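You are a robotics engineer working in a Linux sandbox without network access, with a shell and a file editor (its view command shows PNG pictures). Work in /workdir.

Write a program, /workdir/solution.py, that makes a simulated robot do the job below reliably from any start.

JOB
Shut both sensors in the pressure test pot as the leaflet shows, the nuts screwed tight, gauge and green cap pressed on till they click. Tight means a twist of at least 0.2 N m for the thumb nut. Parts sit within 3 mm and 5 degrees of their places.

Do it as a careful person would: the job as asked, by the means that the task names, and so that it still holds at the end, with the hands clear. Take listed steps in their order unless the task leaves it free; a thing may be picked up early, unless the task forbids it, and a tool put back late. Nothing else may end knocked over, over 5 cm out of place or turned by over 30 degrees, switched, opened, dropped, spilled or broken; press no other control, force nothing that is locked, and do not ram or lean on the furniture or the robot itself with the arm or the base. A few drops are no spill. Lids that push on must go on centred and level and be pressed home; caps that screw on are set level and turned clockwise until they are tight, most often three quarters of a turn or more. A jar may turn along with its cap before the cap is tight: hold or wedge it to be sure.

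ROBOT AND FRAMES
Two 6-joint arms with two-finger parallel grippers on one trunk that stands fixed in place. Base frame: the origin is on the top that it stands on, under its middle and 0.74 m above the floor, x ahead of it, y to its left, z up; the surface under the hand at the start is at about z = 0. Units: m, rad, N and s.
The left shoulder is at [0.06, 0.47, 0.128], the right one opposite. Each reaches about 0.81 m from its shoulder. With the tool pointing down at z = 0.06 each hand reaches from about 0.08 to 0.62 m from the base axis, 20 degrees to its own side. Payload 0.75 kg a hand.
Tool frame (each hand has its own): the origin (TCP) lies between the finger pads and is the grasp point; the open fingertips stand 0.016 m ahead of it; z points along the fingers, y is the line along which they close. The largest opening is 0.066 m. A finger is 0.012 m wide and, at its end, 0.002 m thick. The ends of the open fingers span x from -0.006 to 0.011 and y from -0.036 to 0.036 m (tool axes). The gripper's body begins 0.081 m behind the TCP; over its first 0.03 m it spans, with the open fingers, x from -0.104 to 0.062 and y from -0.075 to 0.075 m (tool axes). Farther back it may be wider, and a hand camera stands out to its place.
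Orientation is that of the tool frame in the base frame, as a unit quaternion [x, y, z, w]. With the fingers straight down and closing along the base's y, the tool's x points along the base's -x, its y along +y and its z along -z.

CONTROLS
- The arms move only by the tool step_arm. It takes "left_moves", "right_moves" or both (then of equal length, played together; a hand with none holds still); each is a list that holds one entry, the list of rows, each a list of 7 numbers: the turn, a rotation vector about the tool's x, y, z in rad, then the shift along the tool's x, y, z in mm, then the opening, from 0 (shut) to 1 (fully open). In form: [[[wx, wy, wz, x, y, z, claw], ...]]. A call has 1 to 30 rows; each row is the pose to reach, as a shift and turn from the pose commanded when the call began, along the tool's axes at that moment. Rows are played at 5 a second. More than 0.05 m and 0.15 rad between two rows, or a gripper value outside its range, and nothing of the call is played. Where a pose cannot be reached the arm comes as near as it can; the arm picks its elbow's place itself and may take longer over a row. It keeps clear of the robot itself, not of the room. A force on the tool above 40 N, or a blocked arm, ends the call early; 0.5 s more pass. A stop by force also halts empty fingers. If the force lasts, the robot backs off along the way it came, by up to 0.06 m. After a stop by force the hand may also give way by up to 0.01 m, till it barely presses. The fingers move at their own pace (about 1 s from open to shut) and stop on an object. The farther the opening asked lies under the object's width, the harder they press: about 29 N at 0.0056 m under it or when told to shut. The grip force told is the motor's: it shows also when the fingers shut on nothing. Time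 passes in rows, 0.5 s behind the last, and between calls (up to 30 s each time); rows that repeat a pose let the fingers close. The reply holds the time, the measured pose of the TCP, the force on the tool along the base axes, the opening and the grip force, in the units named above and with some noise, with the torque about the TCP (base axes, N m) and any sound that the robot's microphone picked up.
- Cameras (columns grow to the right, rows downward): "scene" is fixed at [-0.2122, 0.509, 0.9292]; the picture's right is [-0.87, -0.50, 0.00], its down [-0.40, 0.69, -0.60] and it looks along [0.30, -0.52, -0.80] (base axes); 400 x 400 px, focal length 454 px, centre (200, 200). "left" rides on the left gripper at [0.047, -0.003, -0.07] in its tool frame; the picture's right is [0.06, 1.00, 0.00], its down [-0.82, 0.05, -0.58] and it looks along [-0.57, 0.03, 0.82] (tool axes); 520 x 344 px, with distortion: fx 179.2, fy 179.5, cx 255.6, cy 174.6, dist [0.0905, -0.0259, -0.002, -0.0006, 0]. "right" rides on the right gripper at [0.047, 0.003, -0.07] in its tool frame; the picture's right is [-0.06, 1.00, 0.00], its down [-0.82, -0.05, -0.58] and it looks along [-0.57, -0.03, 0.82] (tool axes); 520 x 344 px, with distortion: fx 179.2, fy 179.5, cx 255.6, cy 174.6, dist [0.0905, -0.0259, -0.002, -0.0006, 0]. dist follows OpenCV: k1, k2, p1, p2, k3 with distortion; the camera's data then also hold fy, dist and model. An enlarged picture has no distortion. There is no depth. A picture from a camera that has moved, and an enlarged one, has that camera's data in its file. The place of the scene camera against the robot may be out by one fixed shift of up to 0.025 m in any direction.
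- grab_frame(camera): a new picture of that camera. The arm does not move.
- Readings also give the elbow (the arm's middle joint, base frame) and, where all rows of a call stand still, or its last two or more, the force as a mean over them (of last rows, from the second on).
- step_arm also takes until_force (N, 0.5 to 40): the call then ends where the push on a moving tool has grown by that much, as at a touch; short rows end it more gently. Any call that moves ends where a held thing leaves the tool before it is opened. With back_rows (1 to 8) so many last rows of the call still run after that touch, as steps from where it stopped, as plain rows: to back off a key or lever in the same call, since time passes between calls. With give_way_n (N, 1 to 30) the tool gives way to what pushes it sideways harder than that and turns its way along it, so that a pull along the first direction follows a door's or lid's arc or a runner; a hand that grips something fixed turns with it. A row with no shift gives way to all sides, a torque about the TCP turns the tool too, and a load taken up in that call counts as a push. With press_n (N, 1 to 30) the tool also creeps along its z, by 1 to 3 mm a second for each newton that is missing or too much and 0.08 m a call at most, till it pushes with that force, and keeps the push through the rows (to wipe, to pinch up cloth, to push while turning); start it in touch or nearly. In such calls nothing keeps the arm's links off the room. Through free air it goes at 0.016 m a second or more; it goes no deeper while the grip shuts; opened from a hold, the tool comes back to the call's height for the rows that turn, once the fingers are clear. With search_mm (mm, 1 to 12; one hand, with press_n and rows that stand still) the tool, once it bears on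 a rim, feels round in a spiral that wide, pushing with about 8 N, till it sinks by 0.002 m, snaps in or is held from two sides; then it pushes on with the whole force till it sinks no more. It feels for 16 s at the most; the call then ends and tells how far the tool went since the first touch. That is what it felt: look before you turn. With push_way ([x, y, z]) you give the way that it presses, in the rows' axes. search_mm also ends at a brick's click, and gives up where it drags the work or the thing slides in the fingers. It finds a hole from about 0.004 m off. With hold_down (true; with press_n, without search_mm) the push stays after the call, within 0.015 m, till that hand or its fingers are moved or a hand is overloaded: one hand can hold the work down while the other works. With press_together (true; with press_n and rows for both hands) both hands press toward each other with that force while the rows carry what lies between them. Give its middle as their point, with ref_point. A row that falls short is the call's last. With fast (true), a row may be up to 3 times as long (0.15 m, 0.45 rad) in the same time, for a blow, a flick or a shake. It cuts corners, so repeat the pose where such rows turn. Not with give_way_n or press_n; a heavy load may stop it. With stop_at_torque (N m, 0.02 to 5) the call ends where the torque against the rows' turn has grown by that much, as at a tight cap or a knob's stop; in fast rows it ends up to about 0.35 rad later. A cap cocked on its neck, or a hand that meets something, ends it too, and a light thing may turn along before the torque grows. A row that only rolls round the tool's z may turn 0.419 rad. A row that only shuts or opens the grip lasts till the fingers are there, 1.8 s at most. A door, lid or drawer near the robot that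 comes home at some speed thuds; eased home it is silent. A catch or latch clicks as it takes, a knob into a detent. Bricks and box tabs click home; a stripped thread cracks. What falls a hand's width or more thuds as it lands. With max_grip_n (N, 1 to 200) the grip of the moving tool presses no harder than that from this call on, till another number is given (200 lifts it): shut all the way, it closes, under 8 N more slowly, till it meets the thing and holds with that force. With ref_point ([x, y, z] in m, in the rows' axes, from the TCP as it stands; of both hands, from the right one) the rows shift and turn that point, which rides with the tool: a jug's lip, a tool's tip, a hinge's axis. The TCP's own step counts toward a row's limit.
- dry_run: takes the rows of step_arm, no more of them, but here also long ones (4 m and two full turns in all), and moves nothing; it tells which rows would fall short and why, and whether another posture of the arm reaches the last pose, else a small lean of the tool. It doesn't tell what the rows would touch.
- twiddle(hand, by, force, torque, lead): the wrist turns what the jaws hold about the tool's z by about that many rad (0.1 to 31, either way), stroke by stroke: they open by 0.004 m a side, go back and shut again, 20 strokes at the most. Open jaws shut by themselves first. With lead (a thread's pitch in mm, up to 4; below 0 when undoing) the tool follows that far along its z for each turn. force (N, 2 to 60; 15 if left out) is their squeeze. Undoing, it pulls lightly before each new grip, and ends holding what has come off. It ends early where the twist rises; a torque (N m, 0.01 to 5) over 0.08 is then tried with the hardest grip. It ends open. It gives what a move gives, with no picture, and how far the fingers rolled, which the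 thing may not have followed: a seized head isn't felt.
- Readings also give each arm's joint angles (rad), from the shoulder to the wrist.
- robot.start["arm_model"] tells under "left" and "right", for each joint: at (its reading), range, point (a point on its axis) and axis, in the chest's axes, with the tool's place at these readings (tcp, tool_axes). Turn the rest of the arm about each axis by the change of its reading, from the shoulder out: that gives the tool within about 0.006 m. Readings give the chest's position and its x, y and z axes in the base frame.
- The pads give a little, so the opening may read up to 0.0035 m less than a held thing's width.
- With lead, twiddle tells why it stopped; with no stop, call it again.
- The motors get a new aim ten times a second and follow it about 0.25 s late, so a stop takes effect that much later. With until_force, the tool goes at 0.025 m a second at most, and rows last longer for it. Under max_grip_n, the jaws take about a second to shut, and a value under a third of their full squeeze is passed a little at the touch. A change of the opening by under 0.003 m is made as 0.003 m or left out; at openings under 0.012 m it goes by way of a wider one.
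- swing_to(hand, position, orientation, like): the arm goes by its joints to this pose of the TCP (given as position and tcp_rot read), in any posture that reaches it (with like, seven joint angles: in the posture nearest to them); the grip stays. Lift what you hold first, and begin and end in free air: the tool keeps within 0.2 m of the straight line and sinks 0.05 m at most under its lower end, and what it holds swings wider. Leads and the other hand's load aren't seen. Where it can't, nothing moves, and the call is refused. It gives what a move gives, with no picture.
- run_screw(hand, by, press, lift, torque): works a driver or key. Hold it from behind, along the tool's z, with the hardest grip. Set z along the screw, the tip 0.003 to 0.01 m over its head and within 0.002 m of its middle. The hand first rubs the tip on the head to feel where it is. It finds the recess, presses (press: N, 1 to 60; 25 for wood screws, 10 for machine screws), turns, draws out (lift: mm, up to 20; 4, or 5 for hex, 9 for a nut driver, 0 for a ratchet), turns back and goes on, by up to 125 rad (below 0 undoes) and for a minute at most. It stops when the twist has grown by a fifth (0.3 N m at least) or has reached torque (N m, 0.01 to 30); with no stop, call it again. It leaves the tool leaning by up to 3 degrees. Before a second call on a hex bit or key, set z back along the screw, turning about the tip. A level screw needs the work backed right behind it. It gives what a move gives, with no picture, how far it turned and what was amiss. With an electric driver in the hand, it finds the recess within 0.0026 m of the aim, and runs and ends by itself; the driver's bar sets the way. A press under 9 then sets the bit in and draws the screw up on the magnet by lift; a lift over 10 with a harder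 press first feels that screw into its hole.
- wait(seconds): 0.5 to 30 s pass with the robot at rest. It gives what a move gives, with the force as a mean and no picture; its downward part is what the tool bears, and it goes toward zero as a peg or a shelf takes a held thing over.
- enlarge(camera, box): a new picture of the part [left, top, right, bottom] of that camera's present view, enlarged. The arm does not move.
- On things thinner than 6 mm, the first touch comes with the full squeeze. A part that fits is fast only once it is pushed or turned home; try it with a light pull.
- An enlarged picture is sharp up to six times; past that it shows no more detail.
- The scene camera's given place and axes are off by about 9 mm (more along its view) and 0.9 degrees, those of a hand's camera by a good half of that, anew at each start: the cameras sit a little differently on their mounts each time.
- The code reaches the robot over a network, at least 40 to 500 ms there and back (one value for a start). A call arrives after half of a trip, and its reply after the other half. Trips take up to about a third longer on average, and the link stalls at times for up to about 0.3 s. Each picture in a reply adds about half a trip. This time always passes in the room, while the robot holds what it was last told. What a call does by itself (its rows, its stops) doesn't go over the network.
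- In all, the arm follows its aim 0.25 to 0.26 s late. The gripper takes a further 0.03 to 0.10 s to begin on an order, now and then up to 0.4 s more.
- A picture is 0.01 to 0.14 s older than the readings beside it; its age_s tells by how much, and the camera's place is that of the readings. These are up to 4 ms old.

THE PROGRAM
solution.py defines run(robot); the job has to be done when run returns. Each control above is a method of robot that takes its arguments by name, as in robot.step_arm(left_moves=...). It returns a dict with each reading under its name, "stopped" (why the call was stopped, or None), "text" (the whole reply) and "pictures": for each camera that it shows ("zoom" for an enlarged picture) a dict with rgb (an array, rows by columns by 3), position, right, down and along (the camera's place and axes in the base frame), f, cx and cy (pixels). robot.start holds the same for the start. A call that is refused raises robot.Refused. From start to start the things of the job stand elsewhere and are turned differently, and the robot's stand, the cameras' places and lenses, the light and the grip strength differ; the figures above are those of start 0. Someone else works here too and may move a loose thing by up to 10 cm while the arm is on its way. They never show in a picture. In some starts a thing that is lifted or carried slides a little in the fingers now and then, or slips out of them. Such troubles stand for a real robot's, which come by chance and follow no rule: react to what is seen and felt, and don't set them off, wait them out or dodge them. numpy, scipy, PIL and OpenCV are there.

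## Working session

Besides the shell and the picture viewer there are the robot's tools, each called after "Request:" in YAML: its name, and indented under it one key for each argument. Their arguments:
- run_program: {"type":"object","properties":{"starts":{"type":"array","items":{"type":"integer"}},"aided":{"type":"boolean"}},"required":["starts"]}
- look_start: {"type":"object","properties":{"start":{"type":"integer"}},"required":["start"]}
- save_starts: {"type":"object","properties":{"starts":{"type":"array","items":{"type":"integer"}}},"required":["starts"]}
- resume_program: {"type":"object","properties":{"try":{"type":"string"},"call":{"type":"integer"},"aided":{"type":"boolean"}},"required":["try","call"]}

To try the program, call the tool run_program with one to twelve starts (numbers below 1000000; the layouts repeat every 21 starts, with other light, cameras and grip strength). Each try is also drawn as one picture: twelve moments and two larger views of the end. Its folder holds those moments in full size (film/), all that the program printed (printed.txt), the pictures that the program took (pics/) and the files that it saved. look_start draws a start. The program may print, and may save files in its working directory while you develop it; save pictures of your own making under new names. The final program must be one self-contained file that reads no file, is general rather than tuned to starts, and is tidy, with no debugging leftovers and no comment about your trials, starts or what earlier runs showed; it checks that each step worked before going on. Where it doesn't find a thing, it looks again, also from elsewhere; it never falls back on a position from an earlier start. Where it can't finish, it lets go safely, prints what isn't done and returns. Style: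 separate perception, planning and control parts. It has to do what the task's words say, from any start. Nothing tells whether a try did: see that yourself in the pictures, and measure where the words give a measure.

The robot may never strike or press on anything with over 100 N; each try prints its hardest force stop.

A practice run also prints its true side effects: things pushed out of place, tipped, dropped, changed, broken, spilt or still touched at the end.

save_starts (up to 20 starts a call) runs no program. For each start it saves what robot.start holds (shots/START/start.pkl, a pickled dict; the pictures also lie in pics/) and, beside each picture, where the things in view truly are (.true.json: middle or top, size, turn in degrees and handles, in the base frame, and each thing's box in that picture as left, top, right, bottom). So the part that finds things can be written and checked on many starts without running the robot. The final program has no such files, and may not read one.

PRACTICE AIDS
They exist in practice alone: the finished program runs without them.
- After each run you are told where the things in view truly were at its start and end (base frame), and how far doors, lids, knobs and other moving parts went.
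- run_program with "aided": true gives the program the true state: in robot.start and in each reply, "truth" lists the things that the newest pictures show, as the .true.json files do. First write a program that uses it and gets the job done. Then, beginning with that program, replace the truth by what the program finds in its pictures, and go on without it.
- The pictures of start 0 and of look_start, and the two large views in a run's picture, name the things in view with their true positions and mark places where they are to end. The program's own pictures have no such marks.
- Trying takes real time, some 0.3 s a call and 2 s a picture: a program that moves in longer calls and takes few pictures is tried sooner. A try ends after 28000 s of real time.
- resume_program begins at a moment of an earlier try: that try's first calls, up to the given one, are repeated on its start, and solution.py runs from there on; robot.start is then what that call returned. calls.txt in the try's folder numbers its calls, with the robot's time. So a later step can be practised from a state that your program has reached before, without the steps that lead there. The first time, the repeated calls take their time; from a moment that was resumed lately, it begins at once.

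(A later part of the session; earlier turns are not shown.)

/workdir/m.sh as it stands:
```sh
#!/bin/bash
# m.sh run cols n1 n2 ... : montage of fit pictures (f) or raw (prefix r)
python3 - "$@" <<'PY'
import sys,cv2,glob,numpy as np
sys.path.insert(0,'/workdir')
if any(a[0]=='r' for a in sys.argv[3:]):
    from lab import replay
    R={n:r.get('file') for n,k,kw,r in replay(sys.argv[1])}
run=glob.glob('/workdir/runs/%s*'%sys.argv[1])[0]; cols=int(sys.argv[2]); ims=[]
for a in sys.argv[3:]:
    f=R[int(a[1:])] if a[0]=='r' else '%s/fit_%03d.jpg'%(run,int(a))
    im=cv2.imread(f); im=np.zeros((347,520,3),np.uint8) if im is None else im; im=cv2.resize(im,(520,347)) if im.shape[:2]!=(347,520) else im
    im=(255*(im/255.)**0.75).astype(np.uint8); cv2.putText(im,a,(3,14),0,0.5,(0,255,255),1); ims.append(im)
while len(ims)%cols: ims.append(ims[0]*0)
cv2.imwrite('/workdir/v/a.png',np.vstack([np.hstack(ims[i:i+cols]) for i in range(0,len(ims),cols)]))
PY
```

View /workdir/runs/048_start34/film.png

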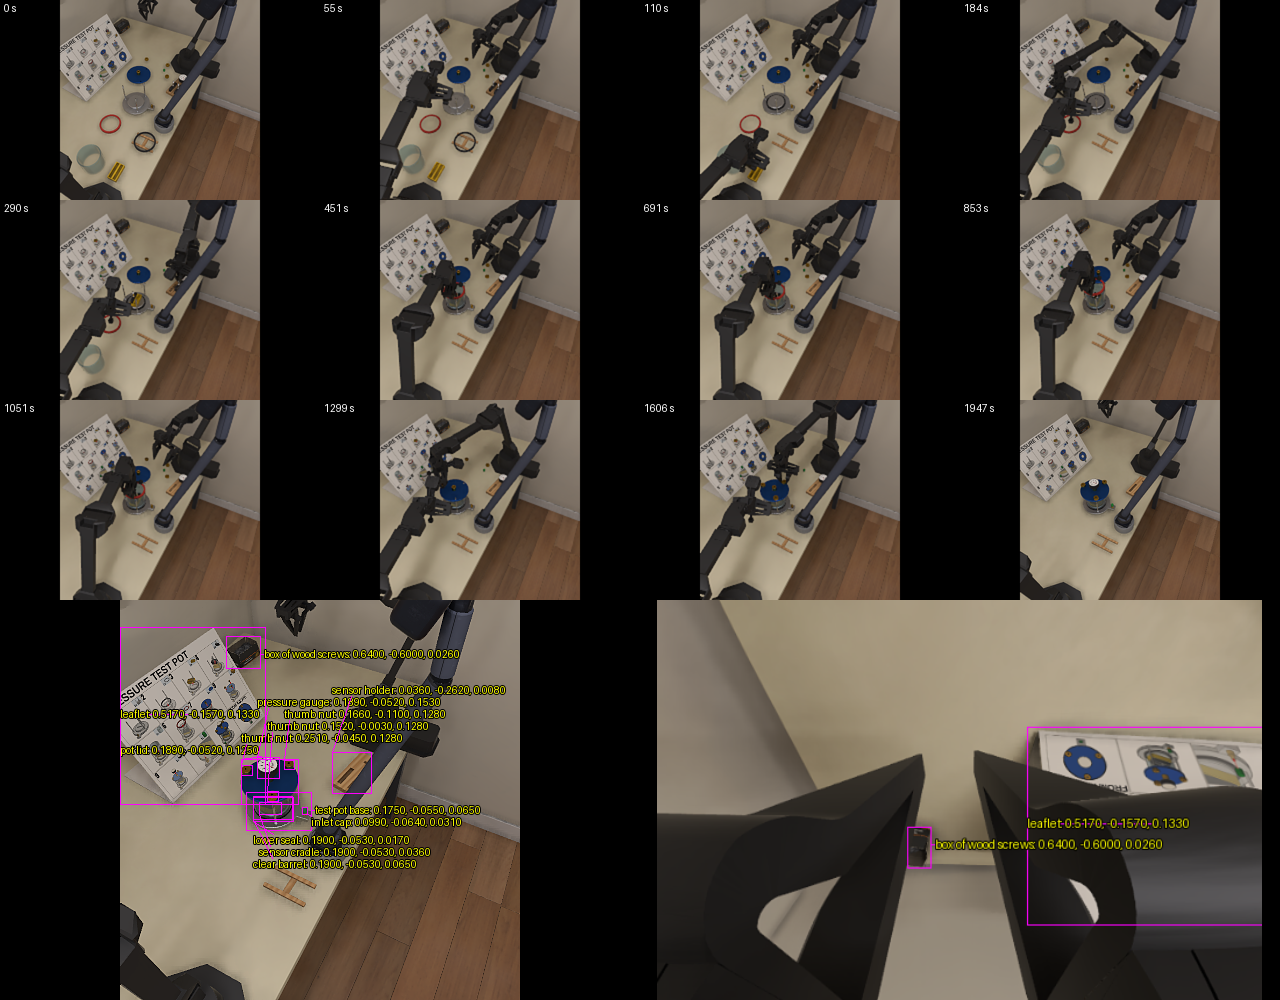

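```bash
cd /workdir
awk '/===== put in the upper seal/,/===== put in the lid/' runs/048_start34/log.txt | grep -v '\]   look' | cut -c1-170 | head -90
```

```text
[202|365s] ===== put in the upper seal
[202|365s] pick upper seal left at [202.58 146.46  17.4 ] lean 0 to [193.09 -49.95 104.3 ]
[214|389s] held: width 7.8 vs plan [-0.37 -0.27  0.09 -0.79 -1.68  1.29]
[217|394s] inspect upper seal [-1.22 -0.05 37.65] tilt 0.26 change [ 0.13  0.04  0.2  -0.26 -0.27  0.33]
[221|400s] inspect upper seal [-1.21  0.4  11.25] tilt 0.10 change [-0.23 -0.14  0.02 -0.09 -0.22 -1.02]
[224|407s]   peck upper seal [ 1.92 -0.83  5.52] F [1.0, -5.5, 4.8]
[225|410s]   peck upper seal [ 0.61 -0.29  5.09] F [0.9, -0.1, 1.0]
[228|411s] inspect upper seal [ 1.05 -0.79 10.83] tilt 1.13 change [ 0.22 -0.76  0.13 -0.19  0.43  0.15]
[231|419s]   peck upper seal [-0.8   0.19  5.11] F [-1.5, 3.5, -2.3]
[232|421s]   peck upper seal [-1.33  0.56  5.18] F [-0.6, 4.6, -2.3]
[235|423s] inspect upper seal [-0.96  0.74 11.8 ] tilt 0.59 change [-0.04 -0.37  0.07 -0.17  0.14 -0.02]
[237|428s]   peck upper seal [-0.66 -0.59  5.11] F [-0.4, -2.3, 5.0]
[238|431s]   peck upper seal [0.79 0.99 5.25] F [-0.2, 3.1, 2.6]
[241|432s] inspect upper seal [ 2.31  1.37 13.08] tilt 0.75 change [-0.19 -0.24  0.17 -0.38  0.19  0.02]
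[243|438s]   peck upper seal [0.28 0.9  5.21] F [2.3, -3.4, 3.9]
[244|440s]   peck upper seal [ 0.21 -1.18  5.07] F [0.6, -1.4, 2.1]
[247|442s] inspect upper seal [ 0.9  -0.77 10.67] tilt 0.55 change [-0.14 -0.23  0.05 -0.16  0.32 -0.08]
[251|451s]   peck upper seal [0.97 0.84 4.98] F [0.1, -5.1, 6.4]
[252|454s]   peck upper seal [ 0.02 -0.34  4.98] F [1.3, -6.6, 4.0]
[255|455s] inspect upper seal [ 1.71 -0.42 12.88] tilt 3.41 change [ 1.96 -2.43  0.76 -0.55 -0.17  0.45]
[258|463s]   peck upper seal [-0.27 -1.02  5.5 ] F [0.1, 1.7, 2.3]
[259|466s]   peck upper seal [0.93 1.27 5.54] F [-1.2, 2.7, 0.5]
[262|467s] inspect upper seal [ 1.07  1.47 13.88] tilt 0.97 change [-0.46  0.05  0.17 -0.32  0.25 -0.04]
[266|477s]   peck upper seal [-1.11 -1.03  5.53] F [2.2, -4.0, 4.9]
[267|479s]   peck upper seal [ 0.92 -2.11  5.16] F [-0.6, -3.2, 3.5]
[270|480s] inspect upper seal [ 1.33 -3.26 11.1 ] tilt 1.44 change [ 0.39 -1.23 -0.12  0.1   0.39  0.11]
[277|496s]   settle 1.0 False tries 7 [-0.99  1.25 -0.07] 0.28 deg
[278|498s]   peck upper seal [-0.76  0.33  5.19] F [1.4, -9.1, 4.6]
[279|501s]   peck upper seal [-0.85  0.34  5.16] F [1.8, -4.5, 4.6]
[282|502s] inspect upper seal [-0.79  0.81 11.35] tilt 1.67 change [ 0.65 -1.36  0.55 -0.14  0.22  0.06]
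[284|508s]   peck upper seal [0.91 1.08 5.18] F [0.6, -2.9, 2.1]
[285|510s]   peck upper seal [-0.92  0.62  4.95] F [-0.4, 1.1, 0.8]
[288|512s] inspect upper seal [-0.2   0.79 13.08] tilt 0.44 change [-0.12 -0.13  0.04 -0.25  0.16 -0.03]
[292|521s]   peck upper seal [ 0.01 -0.9   5.17] F [-1.6, 2.9, -0.1]
[293|524s]   peck upper seal [-0.79  1.57  5.49] F [0.3, 2.2, -1.0]
[296|525s] inspect upper seal [-1.04  1.31 10.82] tilt 0.51 change [-0.27  0.18  0.06 -0.88  0.69  0.02]
[301|537s]   peck upper seal [-1.21 -1.93  5.13] F [-0.6, 2.4, 1.5]
[302|540s]   peck upper seal [1.39 0.02 5.14] F [-1.5, 2.1, 1.6]
[305|541s] inspect upper seal [ 1.74  0.43 11.11] tilt 0.71 change [-0.1  -0.37  0.11 -0.07  0.41  0.13]
[307|546s]   peck upper seal [-0.13  1.01  4.94] F [2.6, -8.4, 5.9]
[308|549s]   peck upper seal [ 0.5  -2.38  5.41] F [-0.1, -5.1, 2.5]
[308|549s] Trouble: the upper seal does not go in
[308|549s] recover upper seal believed [190.64 -50.66 109.71] left truth []
[316|557s] inspect upper seal [-0.19 -0.05 39.68] tilt 0.24 change [ 0.26 -0.2   0.13 -0.21  0.3   0.24]
[320|562s] inspect upper seal [-0.71  0.58 12.45] tilt 0.16 change [-0.12 -0.07  0.1   0.34 -0.17 -0.47]
[323|570s]   peck upper seal [ 0.73 -0.73  5.06] F [0.4, -2.9, 4.6]
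[324|573s]   peck upper seal [0.1  0.06 5.36] F [2.5, -7.2, 7.7]
[327|574s] inspect upper seal [ 0.68  0.24 11.28] tilt 0.51 change [ 0.02  0.02  0.12 -0.24  0.28 -0.15]
[331|584s]   peck upper seal [-0.36  0.59  5.23] F [-0.3, 3.4, 2.2]
[332|586s]   peck upper seal [-0.16  0.1   4.97] F [0.0, 3.1, 1.6]
[335|588s] inspect upper seal [ 1.34  0.28 12.47] tilt 0.42 change [-0.15  0.12  0.11 -0.4   0.05 -0.22]
[340|600s]   peck upper seal [-0.62 -0.32  5.  ] F [-1.7, 3.9, 0.5]
[341|602s]   peck upper seal [ 0.55 -0.42  5.  ] F [1.5, -5.1, 4.8]
[344|604s] inspect upper seal [-0.08 -0.22  7.94] tilt 0.41 change [-0.06 -0.15  0.15 -0.31  0.6  -0.38]
[348|613s]   peck upper seal [-0.44  0.5   5.14] F [-1.4, 3.0, 2.1]
[349|616s]   peck upper seal [-0.13 -1.54  4.91] F [0.6, -2.6, 3.3]
[352|617s] inspect upper seal [-0.24 -1.26 10.29] tilt 0.78 change [-0.28 -0.5   0.08 -0.28  0.36 -0.04]
[355|625s]   peck upper seal [1.5  0.02 5.03] F [2.6, -8.7, 5.3]
[356|627s]   peck upper seal [0.2  0.88 5.09] F [3.5, -9.6, 6.3]
[359|629s] inspect upper seal [ 0.87  1.25 11.18] tilt 0.48 change [-0.12  0.11  0.11 -0.21  0.38 -0.05]
[361|634s]   peck upper seal [ 0.22 -0.65  4.82] F [-1.6, 2.7, 1.5]
[362|636s]   peck upper seal [0.01 2.36 4.83] F [0.2, -0.6, 3.4]
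[365|638s] inspect upper seal [-0.12  2.62 11.91] tilt 1.26 change [-1.01  0.34  0.14  0.01  0.62  0.32]
[367|643s]   peck upper seal [-1.64 -0.04  4.99] F [1.3, -3.0, 4.4]
[368|646s]   peck upper seal [ 1.51 -0.65  4.79] F [-2.1, 4.5, 0.2]
[371|647s] inspect upper seal [ 1.89 -0.32 10.47] tilt 0.49 change [-0.22 -0.24  0.09 -0.    0.25 -0.01]
[373|653s]   peck upper seal [-0.19  1.74  4.89] F [-1.4, 4.4, 1.2]
[374|655s]   peck upper seal [ 0.38 -1.2   4.93] F [1.7, -4.6, 6.7]
[377|656s] inspect upper seal [-0.09 -1.34 10.99] tilt 0.63 change [-0.56 -0.43  0.1   0.01  0.07  0.53]
[379|662s]   peck upper seal [-0.68  0.71  4.9 ] F [1.6, -2.5, 4.9]
[380|664s]   peck upper seal [-0.62  0.2   4.96] F [0.4, -4.2, 5.7]
[383|666s] inspect upper seal [ 0.39  0.61 14.24] tilt 0.83 change [-0.35 -0.26  0.09 -0.43  0.27  0.11]
[390|682s]   peck upper seal [ 0.59 -2.53  5.11] F [0.0, -3.8, 4.2]
[391|684s]   peck upper seal [-0.22  1.72  5.2 ] F [-0.8, 0.4, 3.7]
[394|686s] inspect upper seal [-0.19  1.71 11.38] tilt 0.88 change [-0.45 -0.54  0.16 -0.3   0.14  0.5 ]
[396|691s]   peck upper seal [-2.5  -1.6   5.15] F [-0.8, 3.5, 1.8]
[397|693s]   peck upper seal [1.17 0.22 5.19] F [0.8, -2.8, 3.3]
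[400|695s] inspect upper seal [ 0.18  0.   11.29] tilt 0.70 change [-0.23 -0.2   0.13 -0.13  0.32  0.12]
[402|700s]   peck upper seal [-0.77  0.72  5.03] F [-1.3, 4.7, -0.8]
[403|703s]   peck upper seal [ 0.68 -1.89  5.35] F [-0.3, 2.6, 0.0]
[403|703s] Trouble: the upper seal does not go in
[403|703s] recover upper seal believed [191.13 -50.77 109.65] left truth []
[411|711s] inspect upper seal [-0.83 -0.3  38.76] tilt 0.10 change [ 0.03  0.02  0.13 -0.5   0.46  0.04]
[418|722s] inspect upper seal [-1.14 -0.05 10.6 ] tilt 0.31 change [ 0.14  0.02  0.11 -0.03  0.01 -0.42]
[420|728s]   peck upper seal [ 1.64 -0.23  5.16] F [0.6, -0.7, 2.3]
[421|730s]   peck upper seal [0.02 0.04 5.46] F [-1.5, 4.8, 0.5]
[424|732s] inspect upper seal [ 1.42 -0.29 12.43] tilt 0.60 change [ 0.19 -0.07  0.12 -0.07  0.33 -0.26]
[426|737s]   peck upper seal [1.1  0.46 5.38] F [2.5, -6.1, 6.8]
[427|740s]   peck upper seal [ 0.78 -0.44  5.52] F [3.4, -9.6, 6.7]
[430|741s] inspect upper seal [ 2.1  -0.51 13.07] tilt 0.68 change [ 0.22  0.14  0.14 -0.44  0.36 -0.5 ]
```

```bash
cd /workdir; for r in runs/047_start* runs/048_start*; do echo "== $r"; awk '/===== put in the upper seal/,/===== put in the lid/' $r/log.txt | grep -v '\]   look\|votes\|stock\|CHECK\|=====' | grep 'held\|peck\|release\|tamp\|DONE' | cut -c1-120 | (if [[ $r == *34 ]]; then tail -12; else cat; fi); done
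```

```text
== runs/047_start25
[229|455s] held: width 8.3 vs plan [ 0.83  8.7  -0.26 -1.34  3.28 -8.61]
[239|474s]   peck upper seal [-0.52  1.04  2.13] F [-0.4, 1.9, -2.7]
[241|474s] release upper seal [0.27 0.84 2.27] F [-0.4, 1.9, -2.7]
[245|478s] DONE? upper seal [0.41 0.55 0.29] tilt 0.2 yaw 60.0 truth {'centre': [0.259, 0.0, 0.109], 'yaw': -107.0, 'til
== runs/047_start32
[251|494s] held: width 8.0 vs plan [ 0.37 -0.53  0.45  0.26  0.58 -0.6 ]
[260|511s]   peck upper seal [ 0.88 -0.25  2.26] F [1.5, -4.9, 2.0]
[262|511s] release upper seal [-0.05 -0.31  2.37] F [1.5, -4.9, 2.0]
[266|515s] DONE? upper seal [-0.11 -0.49 -0.07] tilt 0.3 yaw 90.0 truth {'centre': [0.205, 0.001, 0.109], 'yaw': -87.0, 
== runs/047_start33
[213|369s] held: width 8.0 vs plan [ 0.15  0.28 -0.11 -0.31 -0.08 -0.33]
[222|385s]   peck upper seal [-0.91 -0.07  2.72] F [0.6, 1.7, -0.4]
[224|385s] release upper seal [-0.2  -0.24  2.58] F [0.6, 1.7, -0.4]
[228|388s] DONE? upper seal [ 0.16 -0.29  0.17] tilt 0.2 yaw -90.0 truth {'centre': [0.154, -0.004, 0.109], 'yaw': 97.0,
== runs/047_start36
[249|468s] held: width 7.9 vs plan [ 0.28 -0.06  0.11  0.4   1.29 -0.81]
[261|490s]   peck upper seal [ 0.43 -0.39  3.63] F [-0.5, 0.9, -0.5]
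[263|490s] release upper seal [0.35 0.32 3.41] F [-0.5, 0.9, -0.5]
[267|494s] DONE? upper seal [ 0.32 -0.01  0.3 ] tilt 0.3 yaw 75.0 truth {'centre': [0.202, 0.014, 0.109], 'yaw': -117.0,
== runs/048_start22
[224|466s] held: width 6.8 vs plan [ 0.25  0.07 -0.09 -0.11  0.15  0.74]
[233|483s]   peck upper seal [0.04 0.11 4.94] F [-0.4, 0.5, 2.1]
[234|486s]   peck upper seal [ 0.48 -0.09  4.96] F [1.8, -5.4, 7.8]
[239|493s]   peck upper seal [-0.42 -0.34  5.1 ] F [1.6, -2.3, 4.9]
[240|496s]   peck upper seal [-0.24  0.17  5.06] F [0.5, -2.1, 4.0]
[247|507s]   peck upper seal [ 0.47 -1.28  4.96] F [0.6, -2.6, 4.0]
[248|510s]   peck upper seal [ 0.59 -0.65  4.78] F [1.5, -4.9, 5.6]
[255|521s]   peck upper seal [0.16 0.03 5.18] F [1.7, -1.1, 2.9]
[256|524s]   peck upper seal [-1.13 -0.68  4.67] F [-0.2, 0.1, 2.4]
[258|524s] release upper seal [-0.81 -0.96  5.11] F [-0.2, 0.1, 2.4]
[262|528s] tamp upper seal [-0.62 -0.7   3.24] 3.2
[282|568s] tamped [0.06 0.41 0.26]
[282|568s] DONE? upper seal [0.06 0.41 0.26] tilt 0.1 yaw 0.0 truth {}
== runs/048_start26
[233|450s] held: width 7.0 vs plan [-0.08 -0.5  -0.1  -0.21  3.    0.81]
[244|472s]   peck upper seal [ 0.26 -0.59  4.33] F [-0.5, 0.4, -0.8]
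[246|472s] release upper seal [-0.97  0.11  4.1 ] F [-0.5, 0.4, -0.8]
[250|476s] DONE? upper seal [-0.79  0.01  0.23] tilt 0.2 yaw 75.0 truth {}
== runs/048_start27
[247|415s] held: width 8.0 vs plan [-0.18 -0.53 -0.12  0.53  1.9   1.67]
[258|433s]   peck upper seal [ 1.02 -1.51  5.04] F [-0.7, 0.5, 1.3]
[259|435s]   peck upper seal [-0.77 -0.22  4.96] F [-2.7, 9.0, -2.5]
[264|441s]   peck upper seal [0.27 0.78 4.88] F [1.1, -3.7, 7.2]
[265|444s]   peck upper seal [ 0.38 -0.57  4.62] F [1.0, -2.2, 5.0]
[267|444s] release upper seal [-0.45 -0.33  4.46] F [1.0, -2.2, 5.0]
[271|447s] DONE? upper seal [-0.32 -0.6   0.25] tilt 0.3 yaw 75.0 truth {}
== runs/048_start28
[192|391s] held: width 8.0 vs plan [-0.38 -0.27 -0.08  0.42  0.7   0.85]
[201|409s]   peck upper seal [-0.26  0.05  4.79] F [0.6, -0.3, 3.5]
[202|412s]   peck upper seal [ 0.39 -0.62  4.81] F [-0.2, 0.9, 0.3]
[209|424s]   peck upper seal [0.66 0.54 4.45] F [0.3, 0.0, 0.5]
[211|424s] release upper seal [1.49 0.3  4.32] F [0.3, 0.0, 0.5]
[215|429s] tamp upper seal [0.9  0.58 3.  ] 2.8
[232|462s] tamped [0.24 1.15 0.56]
[232|462s] DONE? upper seal [0.24 1.15 0.56] tilt 0.3 yaw 0.0 truth {}
== runs/048_start30
[239|445s] held: width 8.0 vs plan [ 0.09 -0.51  0.15  0.54  0.49 -0.01]
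[254|474s]   peck upper seal [0.75 0.35 4.37] F [-0.3, -1.0, -0.4]
[256|474s] release upper seal [0.92 0.34 5.07] F [-0.3, -1.0, -0.4]
[260|478s] DONE? upper seal [0.6  0.21 0.28] tilt 0.3 yaw 90.0 truth {}
== runs/048_start31
[193|328s] held: width 8.3 vs plan [-0.11 -0.23  1.11  0.56  0.44  0.1 ]
[204|347s]   peck upper seal [-1.38  0.13  3.57] F [-0.2, 5.4, -2.9]
[206|347s] release upper seal [-1.31 -1.17  4.21] F [-0.2, 5.4, -2.9]
[210|351s] tamp upper seal [-1.11 -1.22  2.76] 2.8
[229|384s] tamped [-0.94  0.17  0.47]
[229|384s] DONE? upper seal [-0.94  0.17  0.47] tilt 0.1 yaw 0.0 truth {}
== runs/048_start34
[614|1035s]   peck upper seal [-0.16 -0.46  5.28] F [2.9, -10.3, 6.9]
[620|1044s]   peck upper seal [1.46 0.7  5.01] F [-0.5, 0.8, 0.2]
[621|1047s]   peck upper seal [ 0.14 -0.1   4.88] F [3.5, -10.3, 6.0]
[626|1053s]   peck upper seal [0.15 0.17 4.92] F [2.9, -9.7, 7.1]
[627|1056s]   peck upper seal [0.   0.86 4.94] F [3.1, -9.6, 7.4]
[632|1062s]   peck upper seal [-1.74 -1.17  4.8 ] F [0.7, 2.0, -0.6]
[633|1065s]   peck upper seal [ 1.24 -0.09  4.8 ] F [-0.3, 3.2, -2.2]
[638|1072s]   peck upper seal [-0.3   1.15  4.73] F [1.7, -9.4, 5.1]
[640|1072s] release upper seal [-0.71  1.09  4.82] F [1.7, -9.4, 5.1]
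[644|1076s] tamp upper seal [-0.4   0.95  3.  ] 3.3
[664|1116s] tamped [0.13 0.28 0.4 ]
[664|1116s] DONE? upper seal [0.13 0.28 0.4 ] tilt 0.2 yaw -0.0 truth {}
== runs/048_start35
[217|365s] held: width 7.7 vs plan [-0.26 -0.12  0.98 -0.52 -2.67  0.45]
[227|382s]   peck upper seal [ 1.13 -0.13  4.26] F [2.0, -5.8, 5.9]
[229|382s] release upper seal [-0.29 -0.94  4.25] F [2.0, -5.8, 5.9]
[233|385s] DONE? upper seal [-0.45 -0.85  0.28] tilt 0.2 yaw 90.0 truth {}
```

```bash
cd /workdir; for s in 26 35; do echo "== $s"; grep -B7 -A3 'Trouble' runs/048_start$s/log.txt | grep -v 'votes' | cut -c1-170; done; echo; grep -B8 -A12 'Trouble: the cradle' runs/048_start34/log.txt | cut -c1-170;  grep -B3 -A8 'Trouble' runs/048_start28/log.txt runs/048_start31/log.txt | cut -c26-190
```

```text
== 26
[310|576s] ===== run down nut 1
[316|596s]   look right base:71/0.52/1 nut 1:36/0.92/1
[317|596s]   look left base:279/0.73/2 nut 1:49/0.98/18
[323|607s]   look left base:278/0.75/1 nut 1:36/0.81/2
[323|607s] stroke nut 1 right low -2.7 by 5.40 turned 5.39 w 22.7 Tz 0.08  gap 5.72 pot [-0.17  0.46  0.29] lid tilt 0.1
[331|624s]   look left base:279/0.73/0 nut 1:35/0.74/0
[331|624s] stroke nut 1 right low -2.7 by 5.40 turned 5.38 w 22.7 Tz 0.04  gap 4.83 pot [ 0.25 -0.14  0.24] lid tilt 0.1
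[335|633s] Trouble: the right hand meets something
[335|633s] recover nut 1 believed [306.93 -18.79 124.8 ] base truth []
[339|637s]   look left base:279/0.76/1 nut 1:49/0.98/2
[340|637s]   look right base:73/0.44/2 nut 1:34/0.85/3
--
[344|642s]   look left base:279/0.73/5 nut 1:49/0.98/0
[350|653s]   look left base:280/0.75/0 nut 1:35/0.83/0
[350|653s] stroke nut 1 right low -2.7 by 5.40 turned 5.39 w 24.2 Tz 0.04  gap 3.62 pot [0.06 0.13 0.16] lid tilt 0.1
[363|680s]   look left base:279/0.76/9 nut 1:35/0.86/0
[363|680s] stroke nut 1 right low -2.7 by 5.40 turned 5.38 w 22.7 Tz 0.03  gap 2.76 pot [0.15 1.11 2.88] lid tilt 0.1
[370|694s]   look left base:285/0.76/1 nut 1:35/0.69/1
[370|694s] stroke nut 1 right low -2.7 by 5.40 turned 5.39 w 23.0 Tz 0.04  gap 1.88 pot [-0.02  0.24  0.45] lid tilt 0.1
[373|701s] Trouble: the right hand meets something
[373|701s] recover nut 1 believed [310.58 -21.1  122.03] base truth []
[377|705s]   look left base:285/0.74/0 nut 1:49/0.90/0
[378|705s]   look right base:91/0.55/1 nut 1:35/0.83/5
--
[549|1033s]   look left base:265/0.72/0 nut 3:45/0.93/0
[549|1033s] stroke nut 3 right low -2.7 by 5.40 turned 5.39 w 24.2 Tz 0.01  gap 0.94 pot [-0.04 -0.   -0.05] lid tilt 0.1
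[550|1036s] DONE? nut 3 [0.15 0.48 1.21] tilt 0.1 yaw 105.0 truth {}
[550|1036s] CHECKPOINT 08
[550|1036s] ===== tighten nut 1
[555|1053s]   look right base:95/0.55/1 nut 1:37/0.86/14
[556|1053s]   look left base:263/0.78/0 nut 1:47/0.94/1
[558|1058s] Trouble: the right hand meets something
[558|1058s] recover nut 1 believed [305.63 -21.34 120.97] base truth []
[562|1062s]   look left base:263/0.77/0 nut 1:47/0.96/0
[563|1062s]   look right base:86/0.51/2 nut 1:35/0.89/7
[566|1067s]   look right base:91/0.53/1 nut 1:36/0.86/1
[567|1067s]   look left base:262/0.76/0 nut 1:48/0.94/0
[573|1080s]   look left base:263/0.79/2 nut 1:30/0.87/0
[573|1080s] stroke nut 1 right low -2.7 by 2.70 turned 2.70 w 22.2 Tz 0.05  gap 0.44 pot [ 0.96 -0.58  1.1 ] lid tilt 0.1
[575|1085s] Trouble: the right hand meets something
[575|1085s] recover nut 1 believed [307.04 -20.   120.62] base truth []
[579|1089s]   look left base:263/0.81/1 nut 1:46/0.98/1
[580|1089s]   look right base:91/0.55/1 nut 1:36/0.83/6
== 35
[310|507s]   peck nut 1 [5.03 0.7  6.22] F [-0.2, -0.7, -2.7]
[311|507s]   look right base:46/0.61/0 nut 1:37/0.59/3
[312|507s]   look left base:296/0.44/5 nut 1:36/0.78/2
[312|507s] inspect nut 1 [ 6.74 -0.41  6.05] tilt 0.54 change [-0.34  0.29 -1.14  1.37 -1.51 -0.18]
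[312|507s] release nut 1 [ 6.74 -0.41  6.05] F [-0.2, -0.7, -2.7]
[315|510s]   look right base:71/0.65/1 nut 1:34/0.56/21
[316|510s]   look left base:293/0.44/1 nut 1:46/0.93/15
[316|510s] Trouble: the nut 1 is not in its place
[316|510s] recover nut 1 believed [279.48  -7.31 127.53] base truth []
[319|513s]   look left base:295/0.47/1 nut 1:47/0.96/1
[320|513s]   look right base:78/0.68/0 nut 1:34/0.76/3
--
[350|559s]   look left base:15/0.87/3 nut 1:49/0.82/2
[351|559s]   look right base:291/0.70/0 nut 1:47/0.98/1
[351|559s] DONE? nut 1 [0.32 0.11 5.93] tilt 0.9 yaw 15.0 truth {}
[351|559s] CHECKPOINT 13
[351|559s] ===== run down nut 1
[357|574s]   look right base:140/0.56/2 nut 1:39/0.92/1
[358|574s]   look left base:275/0.72/4 nut 1:46/1.00/3
[360|578s] Trouble: the right hand meets something
[360|578s] recover nut 1 believed [279.57  -7.39 127.17] base truth []
[364|582s]   look left base:276/0.74/0 nut 1:46/1.00/1
[365|582s]   look right base:120/0.49/3 nut 1:39/0.90/1

[50|101s] pick cradle left at [ 75.2  310.89  29.06] lean 3 to [192.68 -51.24  25.81]
[54|111s]   look left cradle:299/0.98/9
[57|115s]   look left cradle:297/0.98/1
[62|122s]   look left cradle:260/0.93/1
[62|122s] held: width 6.3 vs plan [ 0.16  0.12  0.03  0.59  0.11 -0.19]
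[65|134s]   look left cradle:260/0.87/1
[69|142s] release cradle [-28.45 158.21 -26.27] F [-4.7, 6.9, -2.9]
[72|145s]   look left cradle:291/0.92/2
[72|145s] Trouble: the cradle has to be gripped anew
[72|145s] recover cradle believed [344.38  -0.71  -0.21] None truth []
[76|150s]   stock right 
[76|150s]   votes {'base': 10, 'upper seal': 10, 'lower seal': 8, 'cradle': 1, 'barrel': 6, 'lid': 5, 'gauge': 4, 'nut 1': 4, 'nut 2': 2, 'cap': 4, 'holder': 1, 'sensor 1
[78|155s]   stock right 
[78|155s]   votes {'base': 11, 'upper seal': 11, 'lower seal': 9, 'cradle': 2, 'barrel': 7, 'lid': 6, 'gauge': 4, 'nut 1': 4, 'nut 2': 2, 'cap': 4, 'holder': 1, 'sensor 1
[78|155s] pick cradle right at [345.36   1.83  29.23] lean 3 to [192.6  -50.92  25.82]
[84|176s]   look right cradle:292/0.89/1
[87|180s]   look right cradle:288/0.94/4
[92|187s]   look right cradle:251/0.86/1
[92|187s] held: width 6.3 vs plan [-0.31  0.47 -0.09  0.5  -0.14 -1.1 ]
[94|193s]   look right base:275/0.77/4 cradle:212/0.83/1
[95|193s]   look left base:485/0.74/7 cradle:125/0.70/13
[50|112s] ===== put in the cradle
[50|112s] pick cradle left at [103.77 303.57  28.64] lean 3 to [221.46  54.48  25.69]
[54|123s]   look left !cradle:261/0.16/11
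[54|123s] Trouble: the cradle is not where it was
[54|123s] recover cradle believed [103.85 300.88  -0.22] None truth []
[59|131s]   stock left 
[59|131s]   votes {'upper seal': 8, 'cradle': 1, 'barrel': 4, 'base': 8, 'lower seal': 6, 'lid': 6, 'gauge': 3, 'nut 1': 2, 'nut 2': 4, 'nut 3': 5, 'cap': 4, 'holder
[61|136s]   stock left 
[61|136s]   votes {'upper seal': 9, 'cradle': 2, 'barrel': 5, 'base': 8, 'lower seal': 6, 'lid': 6, 'gauge': 3, 'nut 1': 2, 'nut 2': 4, 'nut 3': 5, 'cap': 4, 'holder
[61|136s] pick cradle left at [159.85 338.92  29.17] lean 3 to [221.51  54.45  25.73]
[65|148s]   look left cradle:260/0.93/18
[68|153s]   look left cradle:282/0.92/4

[165|276s] pick upper seal left at [179.94 203.12  17.28] lean 0 to [218.46  22.09 104.14]
[169|287s]   look left upper seal:226/0.96/4
[172|291s]   look left !upper seal:213/0.00/0
[172|291s] Trouble: the upper seal is not where it was
[172|291s] recover upper seal believed [227.06 187.1   -0.32] None truth []
[179|304s]   stock left 
[179|304s]   votes {'base': 9, 'upper seal': 1, 'lower seal': 8, 'cradle': 5, 'barrel': 8, 'lid': 6, 'gauge': 4, 'nut 1': 4, 'nut 2': 2, 'cap': 4, 'holder': 1, 'sens
[181|307s]   stock left 
[181|307s]   votes {'base': 10, 'upper seal': 2, 'lower seal': 9, 'cradle': 6, 'barrel': 9, 'lid': 6, 'gauge': 4, 'nut 1': 4, 'nut 2': 2, 'cap': 4, 'holder': 1, 'sen
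[181|307s] pick upper seal left at [230.81 182.27  17.28] lean 0 to [218.45  22.07 104.23]
[185|318s]   look left upper seal:229/0.96/3
[188|322s]   look left upper seal:216/0.92/1
```

```bash
cd /workdir; awk '/===== put on nut 1/,/===== run down nut 1/' runs/048_start35/log.txt | grep -v 'votes' | cut -c1-170; ./m.sh 048_start35 3 303 304 311 312 315 316 319 320 333
```

```text
[264|433s] ===== put on nut 1
[264|433s] pick nut 1 right at [ 118.71 -330.06   14.39] lean 38 to [279.28  -8.07 121.18]
[269|446s]   look right nut 1:89/0.64/5
[272|449s]   look right nut 1:109/0.59/2
[277|456s]   look right nut 1:121/0.47/2
[277|456s] held: width 23.5 vs plan [-0.03 -0.15 -0.37  0.42  0.3  -0.46]
[279|464s]   look right base:40/0.50/4 nut 1:41/0.63/3
[280|464s]   look left base:281/0.74/2 nut 1:41/0.76/8
[280|464s] inspect nut 1 [ 0.61 -0.42 26.04] tilt 0.44 change [ 0.24  0.02  0.09 -0.82 -0.57  0.5 ]
[283|468s]   look right base:28/0.61/1 nut 1:42/0.60/0
[284|468s]   look left base:293/0.41/3 nut 1:40/0.72/4
[284|468s] inspect nut 1 [ 6.58 -1.41 15.51] tilt 0.30 change [ 0.28 -0.14 -5.46  5.25 -2.89 -0.11]
[286|473s]   peck nut 1 [-0.32  0.04  9.44] F [2.2, 2.8, 1.0]
[287|475s]   peck nut 1 [-1.54  0.01  9.13] F [7.2, 8.0, 4.4]
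[289|476s]   look right base:38/0.50/3 nut 1:38/0.55/0
[290|476s]   look left base:295/0.47/1 nut 1:39/0.79/4
[290|476s] inspect nut 1 [-1.21 -1.04 20.21] tilt 0.66 change [ 0.38 -0.62  0.24 -0.24 -0.74  0.1 ]
[292|481s]   peck nut 1 [-1.47  0.19  8.98] F [6.2, 7.5, 2.2]
[293|484s]   peck nut 1 [ 0.22 -0.15  8.76] F [4.5, 5.0, 2.4]
[295|485s]   look right base:41/0.46/1 nut 1:33/0.61/1
[296|485s]   look left base:295/0.40/1 nut 1:35/0.71/2
[296|485s] inspect nut 1 [ 0.28  0.01 19.17] tilt 5.98 change [ 2.54 -6.13  0.16  0.93 -0.32  0.32]
[298|490s]   peck nut 1 [-0.15  0.67 10.  ] F [3.3, 4.2, 1.4]
[299|492s]   peck nut 1 [ 0.71 -0.45  9.93] F [3.6, 4.5, 1.5]
[301|494s]   look right base:65/0.62/4 nut 1:41/0.56/1
[302|494s]   look left base:292/0.44/1 nut 1:38/0.76/1
[302|494s] inspect nut 1 [ 1.3  -0.62 20.22] tilt 0.65 change [ 0.21 -0.74  0.11 -0.76 -0.83 -0.11]
[304|498s]   peck nut 1 [-0.44  0.15  9.79] F [2.3, 2.8, 3.2]
[305|501s]   peck nut 1 [-0.48 -1.68 10.01] F [-0.4, 0.9, -0.5]
[307|502s]   look right base:72/0.65/0 nut 1:40/0.60/1
[308|502s]   look left base:292/0.44/0 nut 1:39/0.69/1
[308|502s] inspect nut 1 [-0.02 -3.01 20.68] tilt 1.23 change [-0.15  0.2   0.11 -0.06 -0.84 -0.23]
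[310|507s]   peck nut 1 [5.03 0.7  6.22] F [-0.2, -0.7, -2.7]
[311|507s]   look right base:46/0.61/0 nut 1:37/0.59/3
[312|507s]   look left base:296/0.44/5 nut 1:36/0.78/2
[312|507s] inspect nut 1 [ 6.74 -0.41  6.05] tilt 0.54 change [-0.34  0.29 -1.14  1.37 -1.51 -0.18]
[312|507s] release nut 1 [ 6.74 -0.41  6.05] F [-0.2, -0.7, -2.7]
[315|510s]   look right base:71/0.65/1 nut 1:34/0.56/21
[316|510s]   look left base:293/0.44/1 nut 1:46/0.93/15
[316|510s] Trouble: the nut 1 is not in its place
[316|510s] recover nut 1 believed [279.48  -7.31 127.53] base truth []
[319|513s]   look left base:295/0.47/1 nut 1:47/0.96/1
[320|513s]   look right base:78/0.68/0 nut 1:34/0.76/3
[320|513s] pick nut 1 left at [279.54  -6.35 143.43] lean 19 to [279.86  -1.05 121.21]
[325|528s]   look left nut 1:103/0.81/11
[328|532s]   look left nut 1:123/0.86/3
[334|540s]   look left nut 1:151/0.68/5
[334|540s] held: width 23.5 vs plan [ 1.91 -0.36 -0.29  0.99  0.35  0.84]
[336|543s]   look left base:18/0.56/2 nut 1:63/0.76/1 !lid:148/0.13/2
[337|543s]   look right base:284/0.71/5 nut 1:33/0.70/0
[337|543s] inspect nut 1 [-6.96 -0.85 28.59] tilt 0.40 change [-0.11  0.24  6.16 -7.2   0.83  0.36]
[340|547s]   look left !base:0/0.00/0 nut 1:61/0.75/0
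[341|547s]   look right base:301/0.72/1 nut 1:30/0.87/1
[341|547s] inspect nut 1 [-0.39 -0.74 15.41] tilt 0.29 change [-0.14  0.22 -0.02 -1.49 -0.86  0.57]
[343|552s]   peck nut 1 [ 1.03 -1.42  9.47] F [3.0, -6.4, 4.1]
[344|554s]   peck nut 1 [0.51 0.7  7.33] F [1.1, -3.5, -0.5]
[346|556s]   look left !base:0/0.00/0 nut 1:43/0.72/15
[347|556s]   look right base:291/0.71/0 nut 1:29/0.83/4
[347|556s] inspect nut 1 [-0.15  0.03  6.14] tilt 0.07 change [-0.25  0.15 -0.01 -0.59 -0.47  0.29]
[347|556s] release nut 1 [-0.15  0.03  6.14] F [0.0, -0.8, -1.7]
[350|559s]   look left base:15/0.87/3 nut 1:49/0.82/2
[351|559s]   look right base:291/0.70/0 nut 1:47/0.98/1
[351|559s] DONE? nut 1 [0.32 0.11 5.93] tilt 0.9 yaw 15.0 truth {}
[351|559s] CHECKPOINT 13
[351|559s] ===== run down nut 1[ WARN:0@0.012] global loadsave.cpp:275 findDecoder imread_('/workdir/runs/048_start35/fit_303.jpg'): can't open/read file: check file path/integrity
[ WARN:0@0.024] global loadsave.cpp:275 findDecoder imread_('/workdir/runs/048_start35/fit_304.jpg'): can't open/read file: check file path/integrity
[ WARN:0@0.048] global loadsave.cpp:275 findDecoder imread_('/workdir/runs/048_start35/fit_333.jpg'): can't open/read file: check file path/integrity
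```

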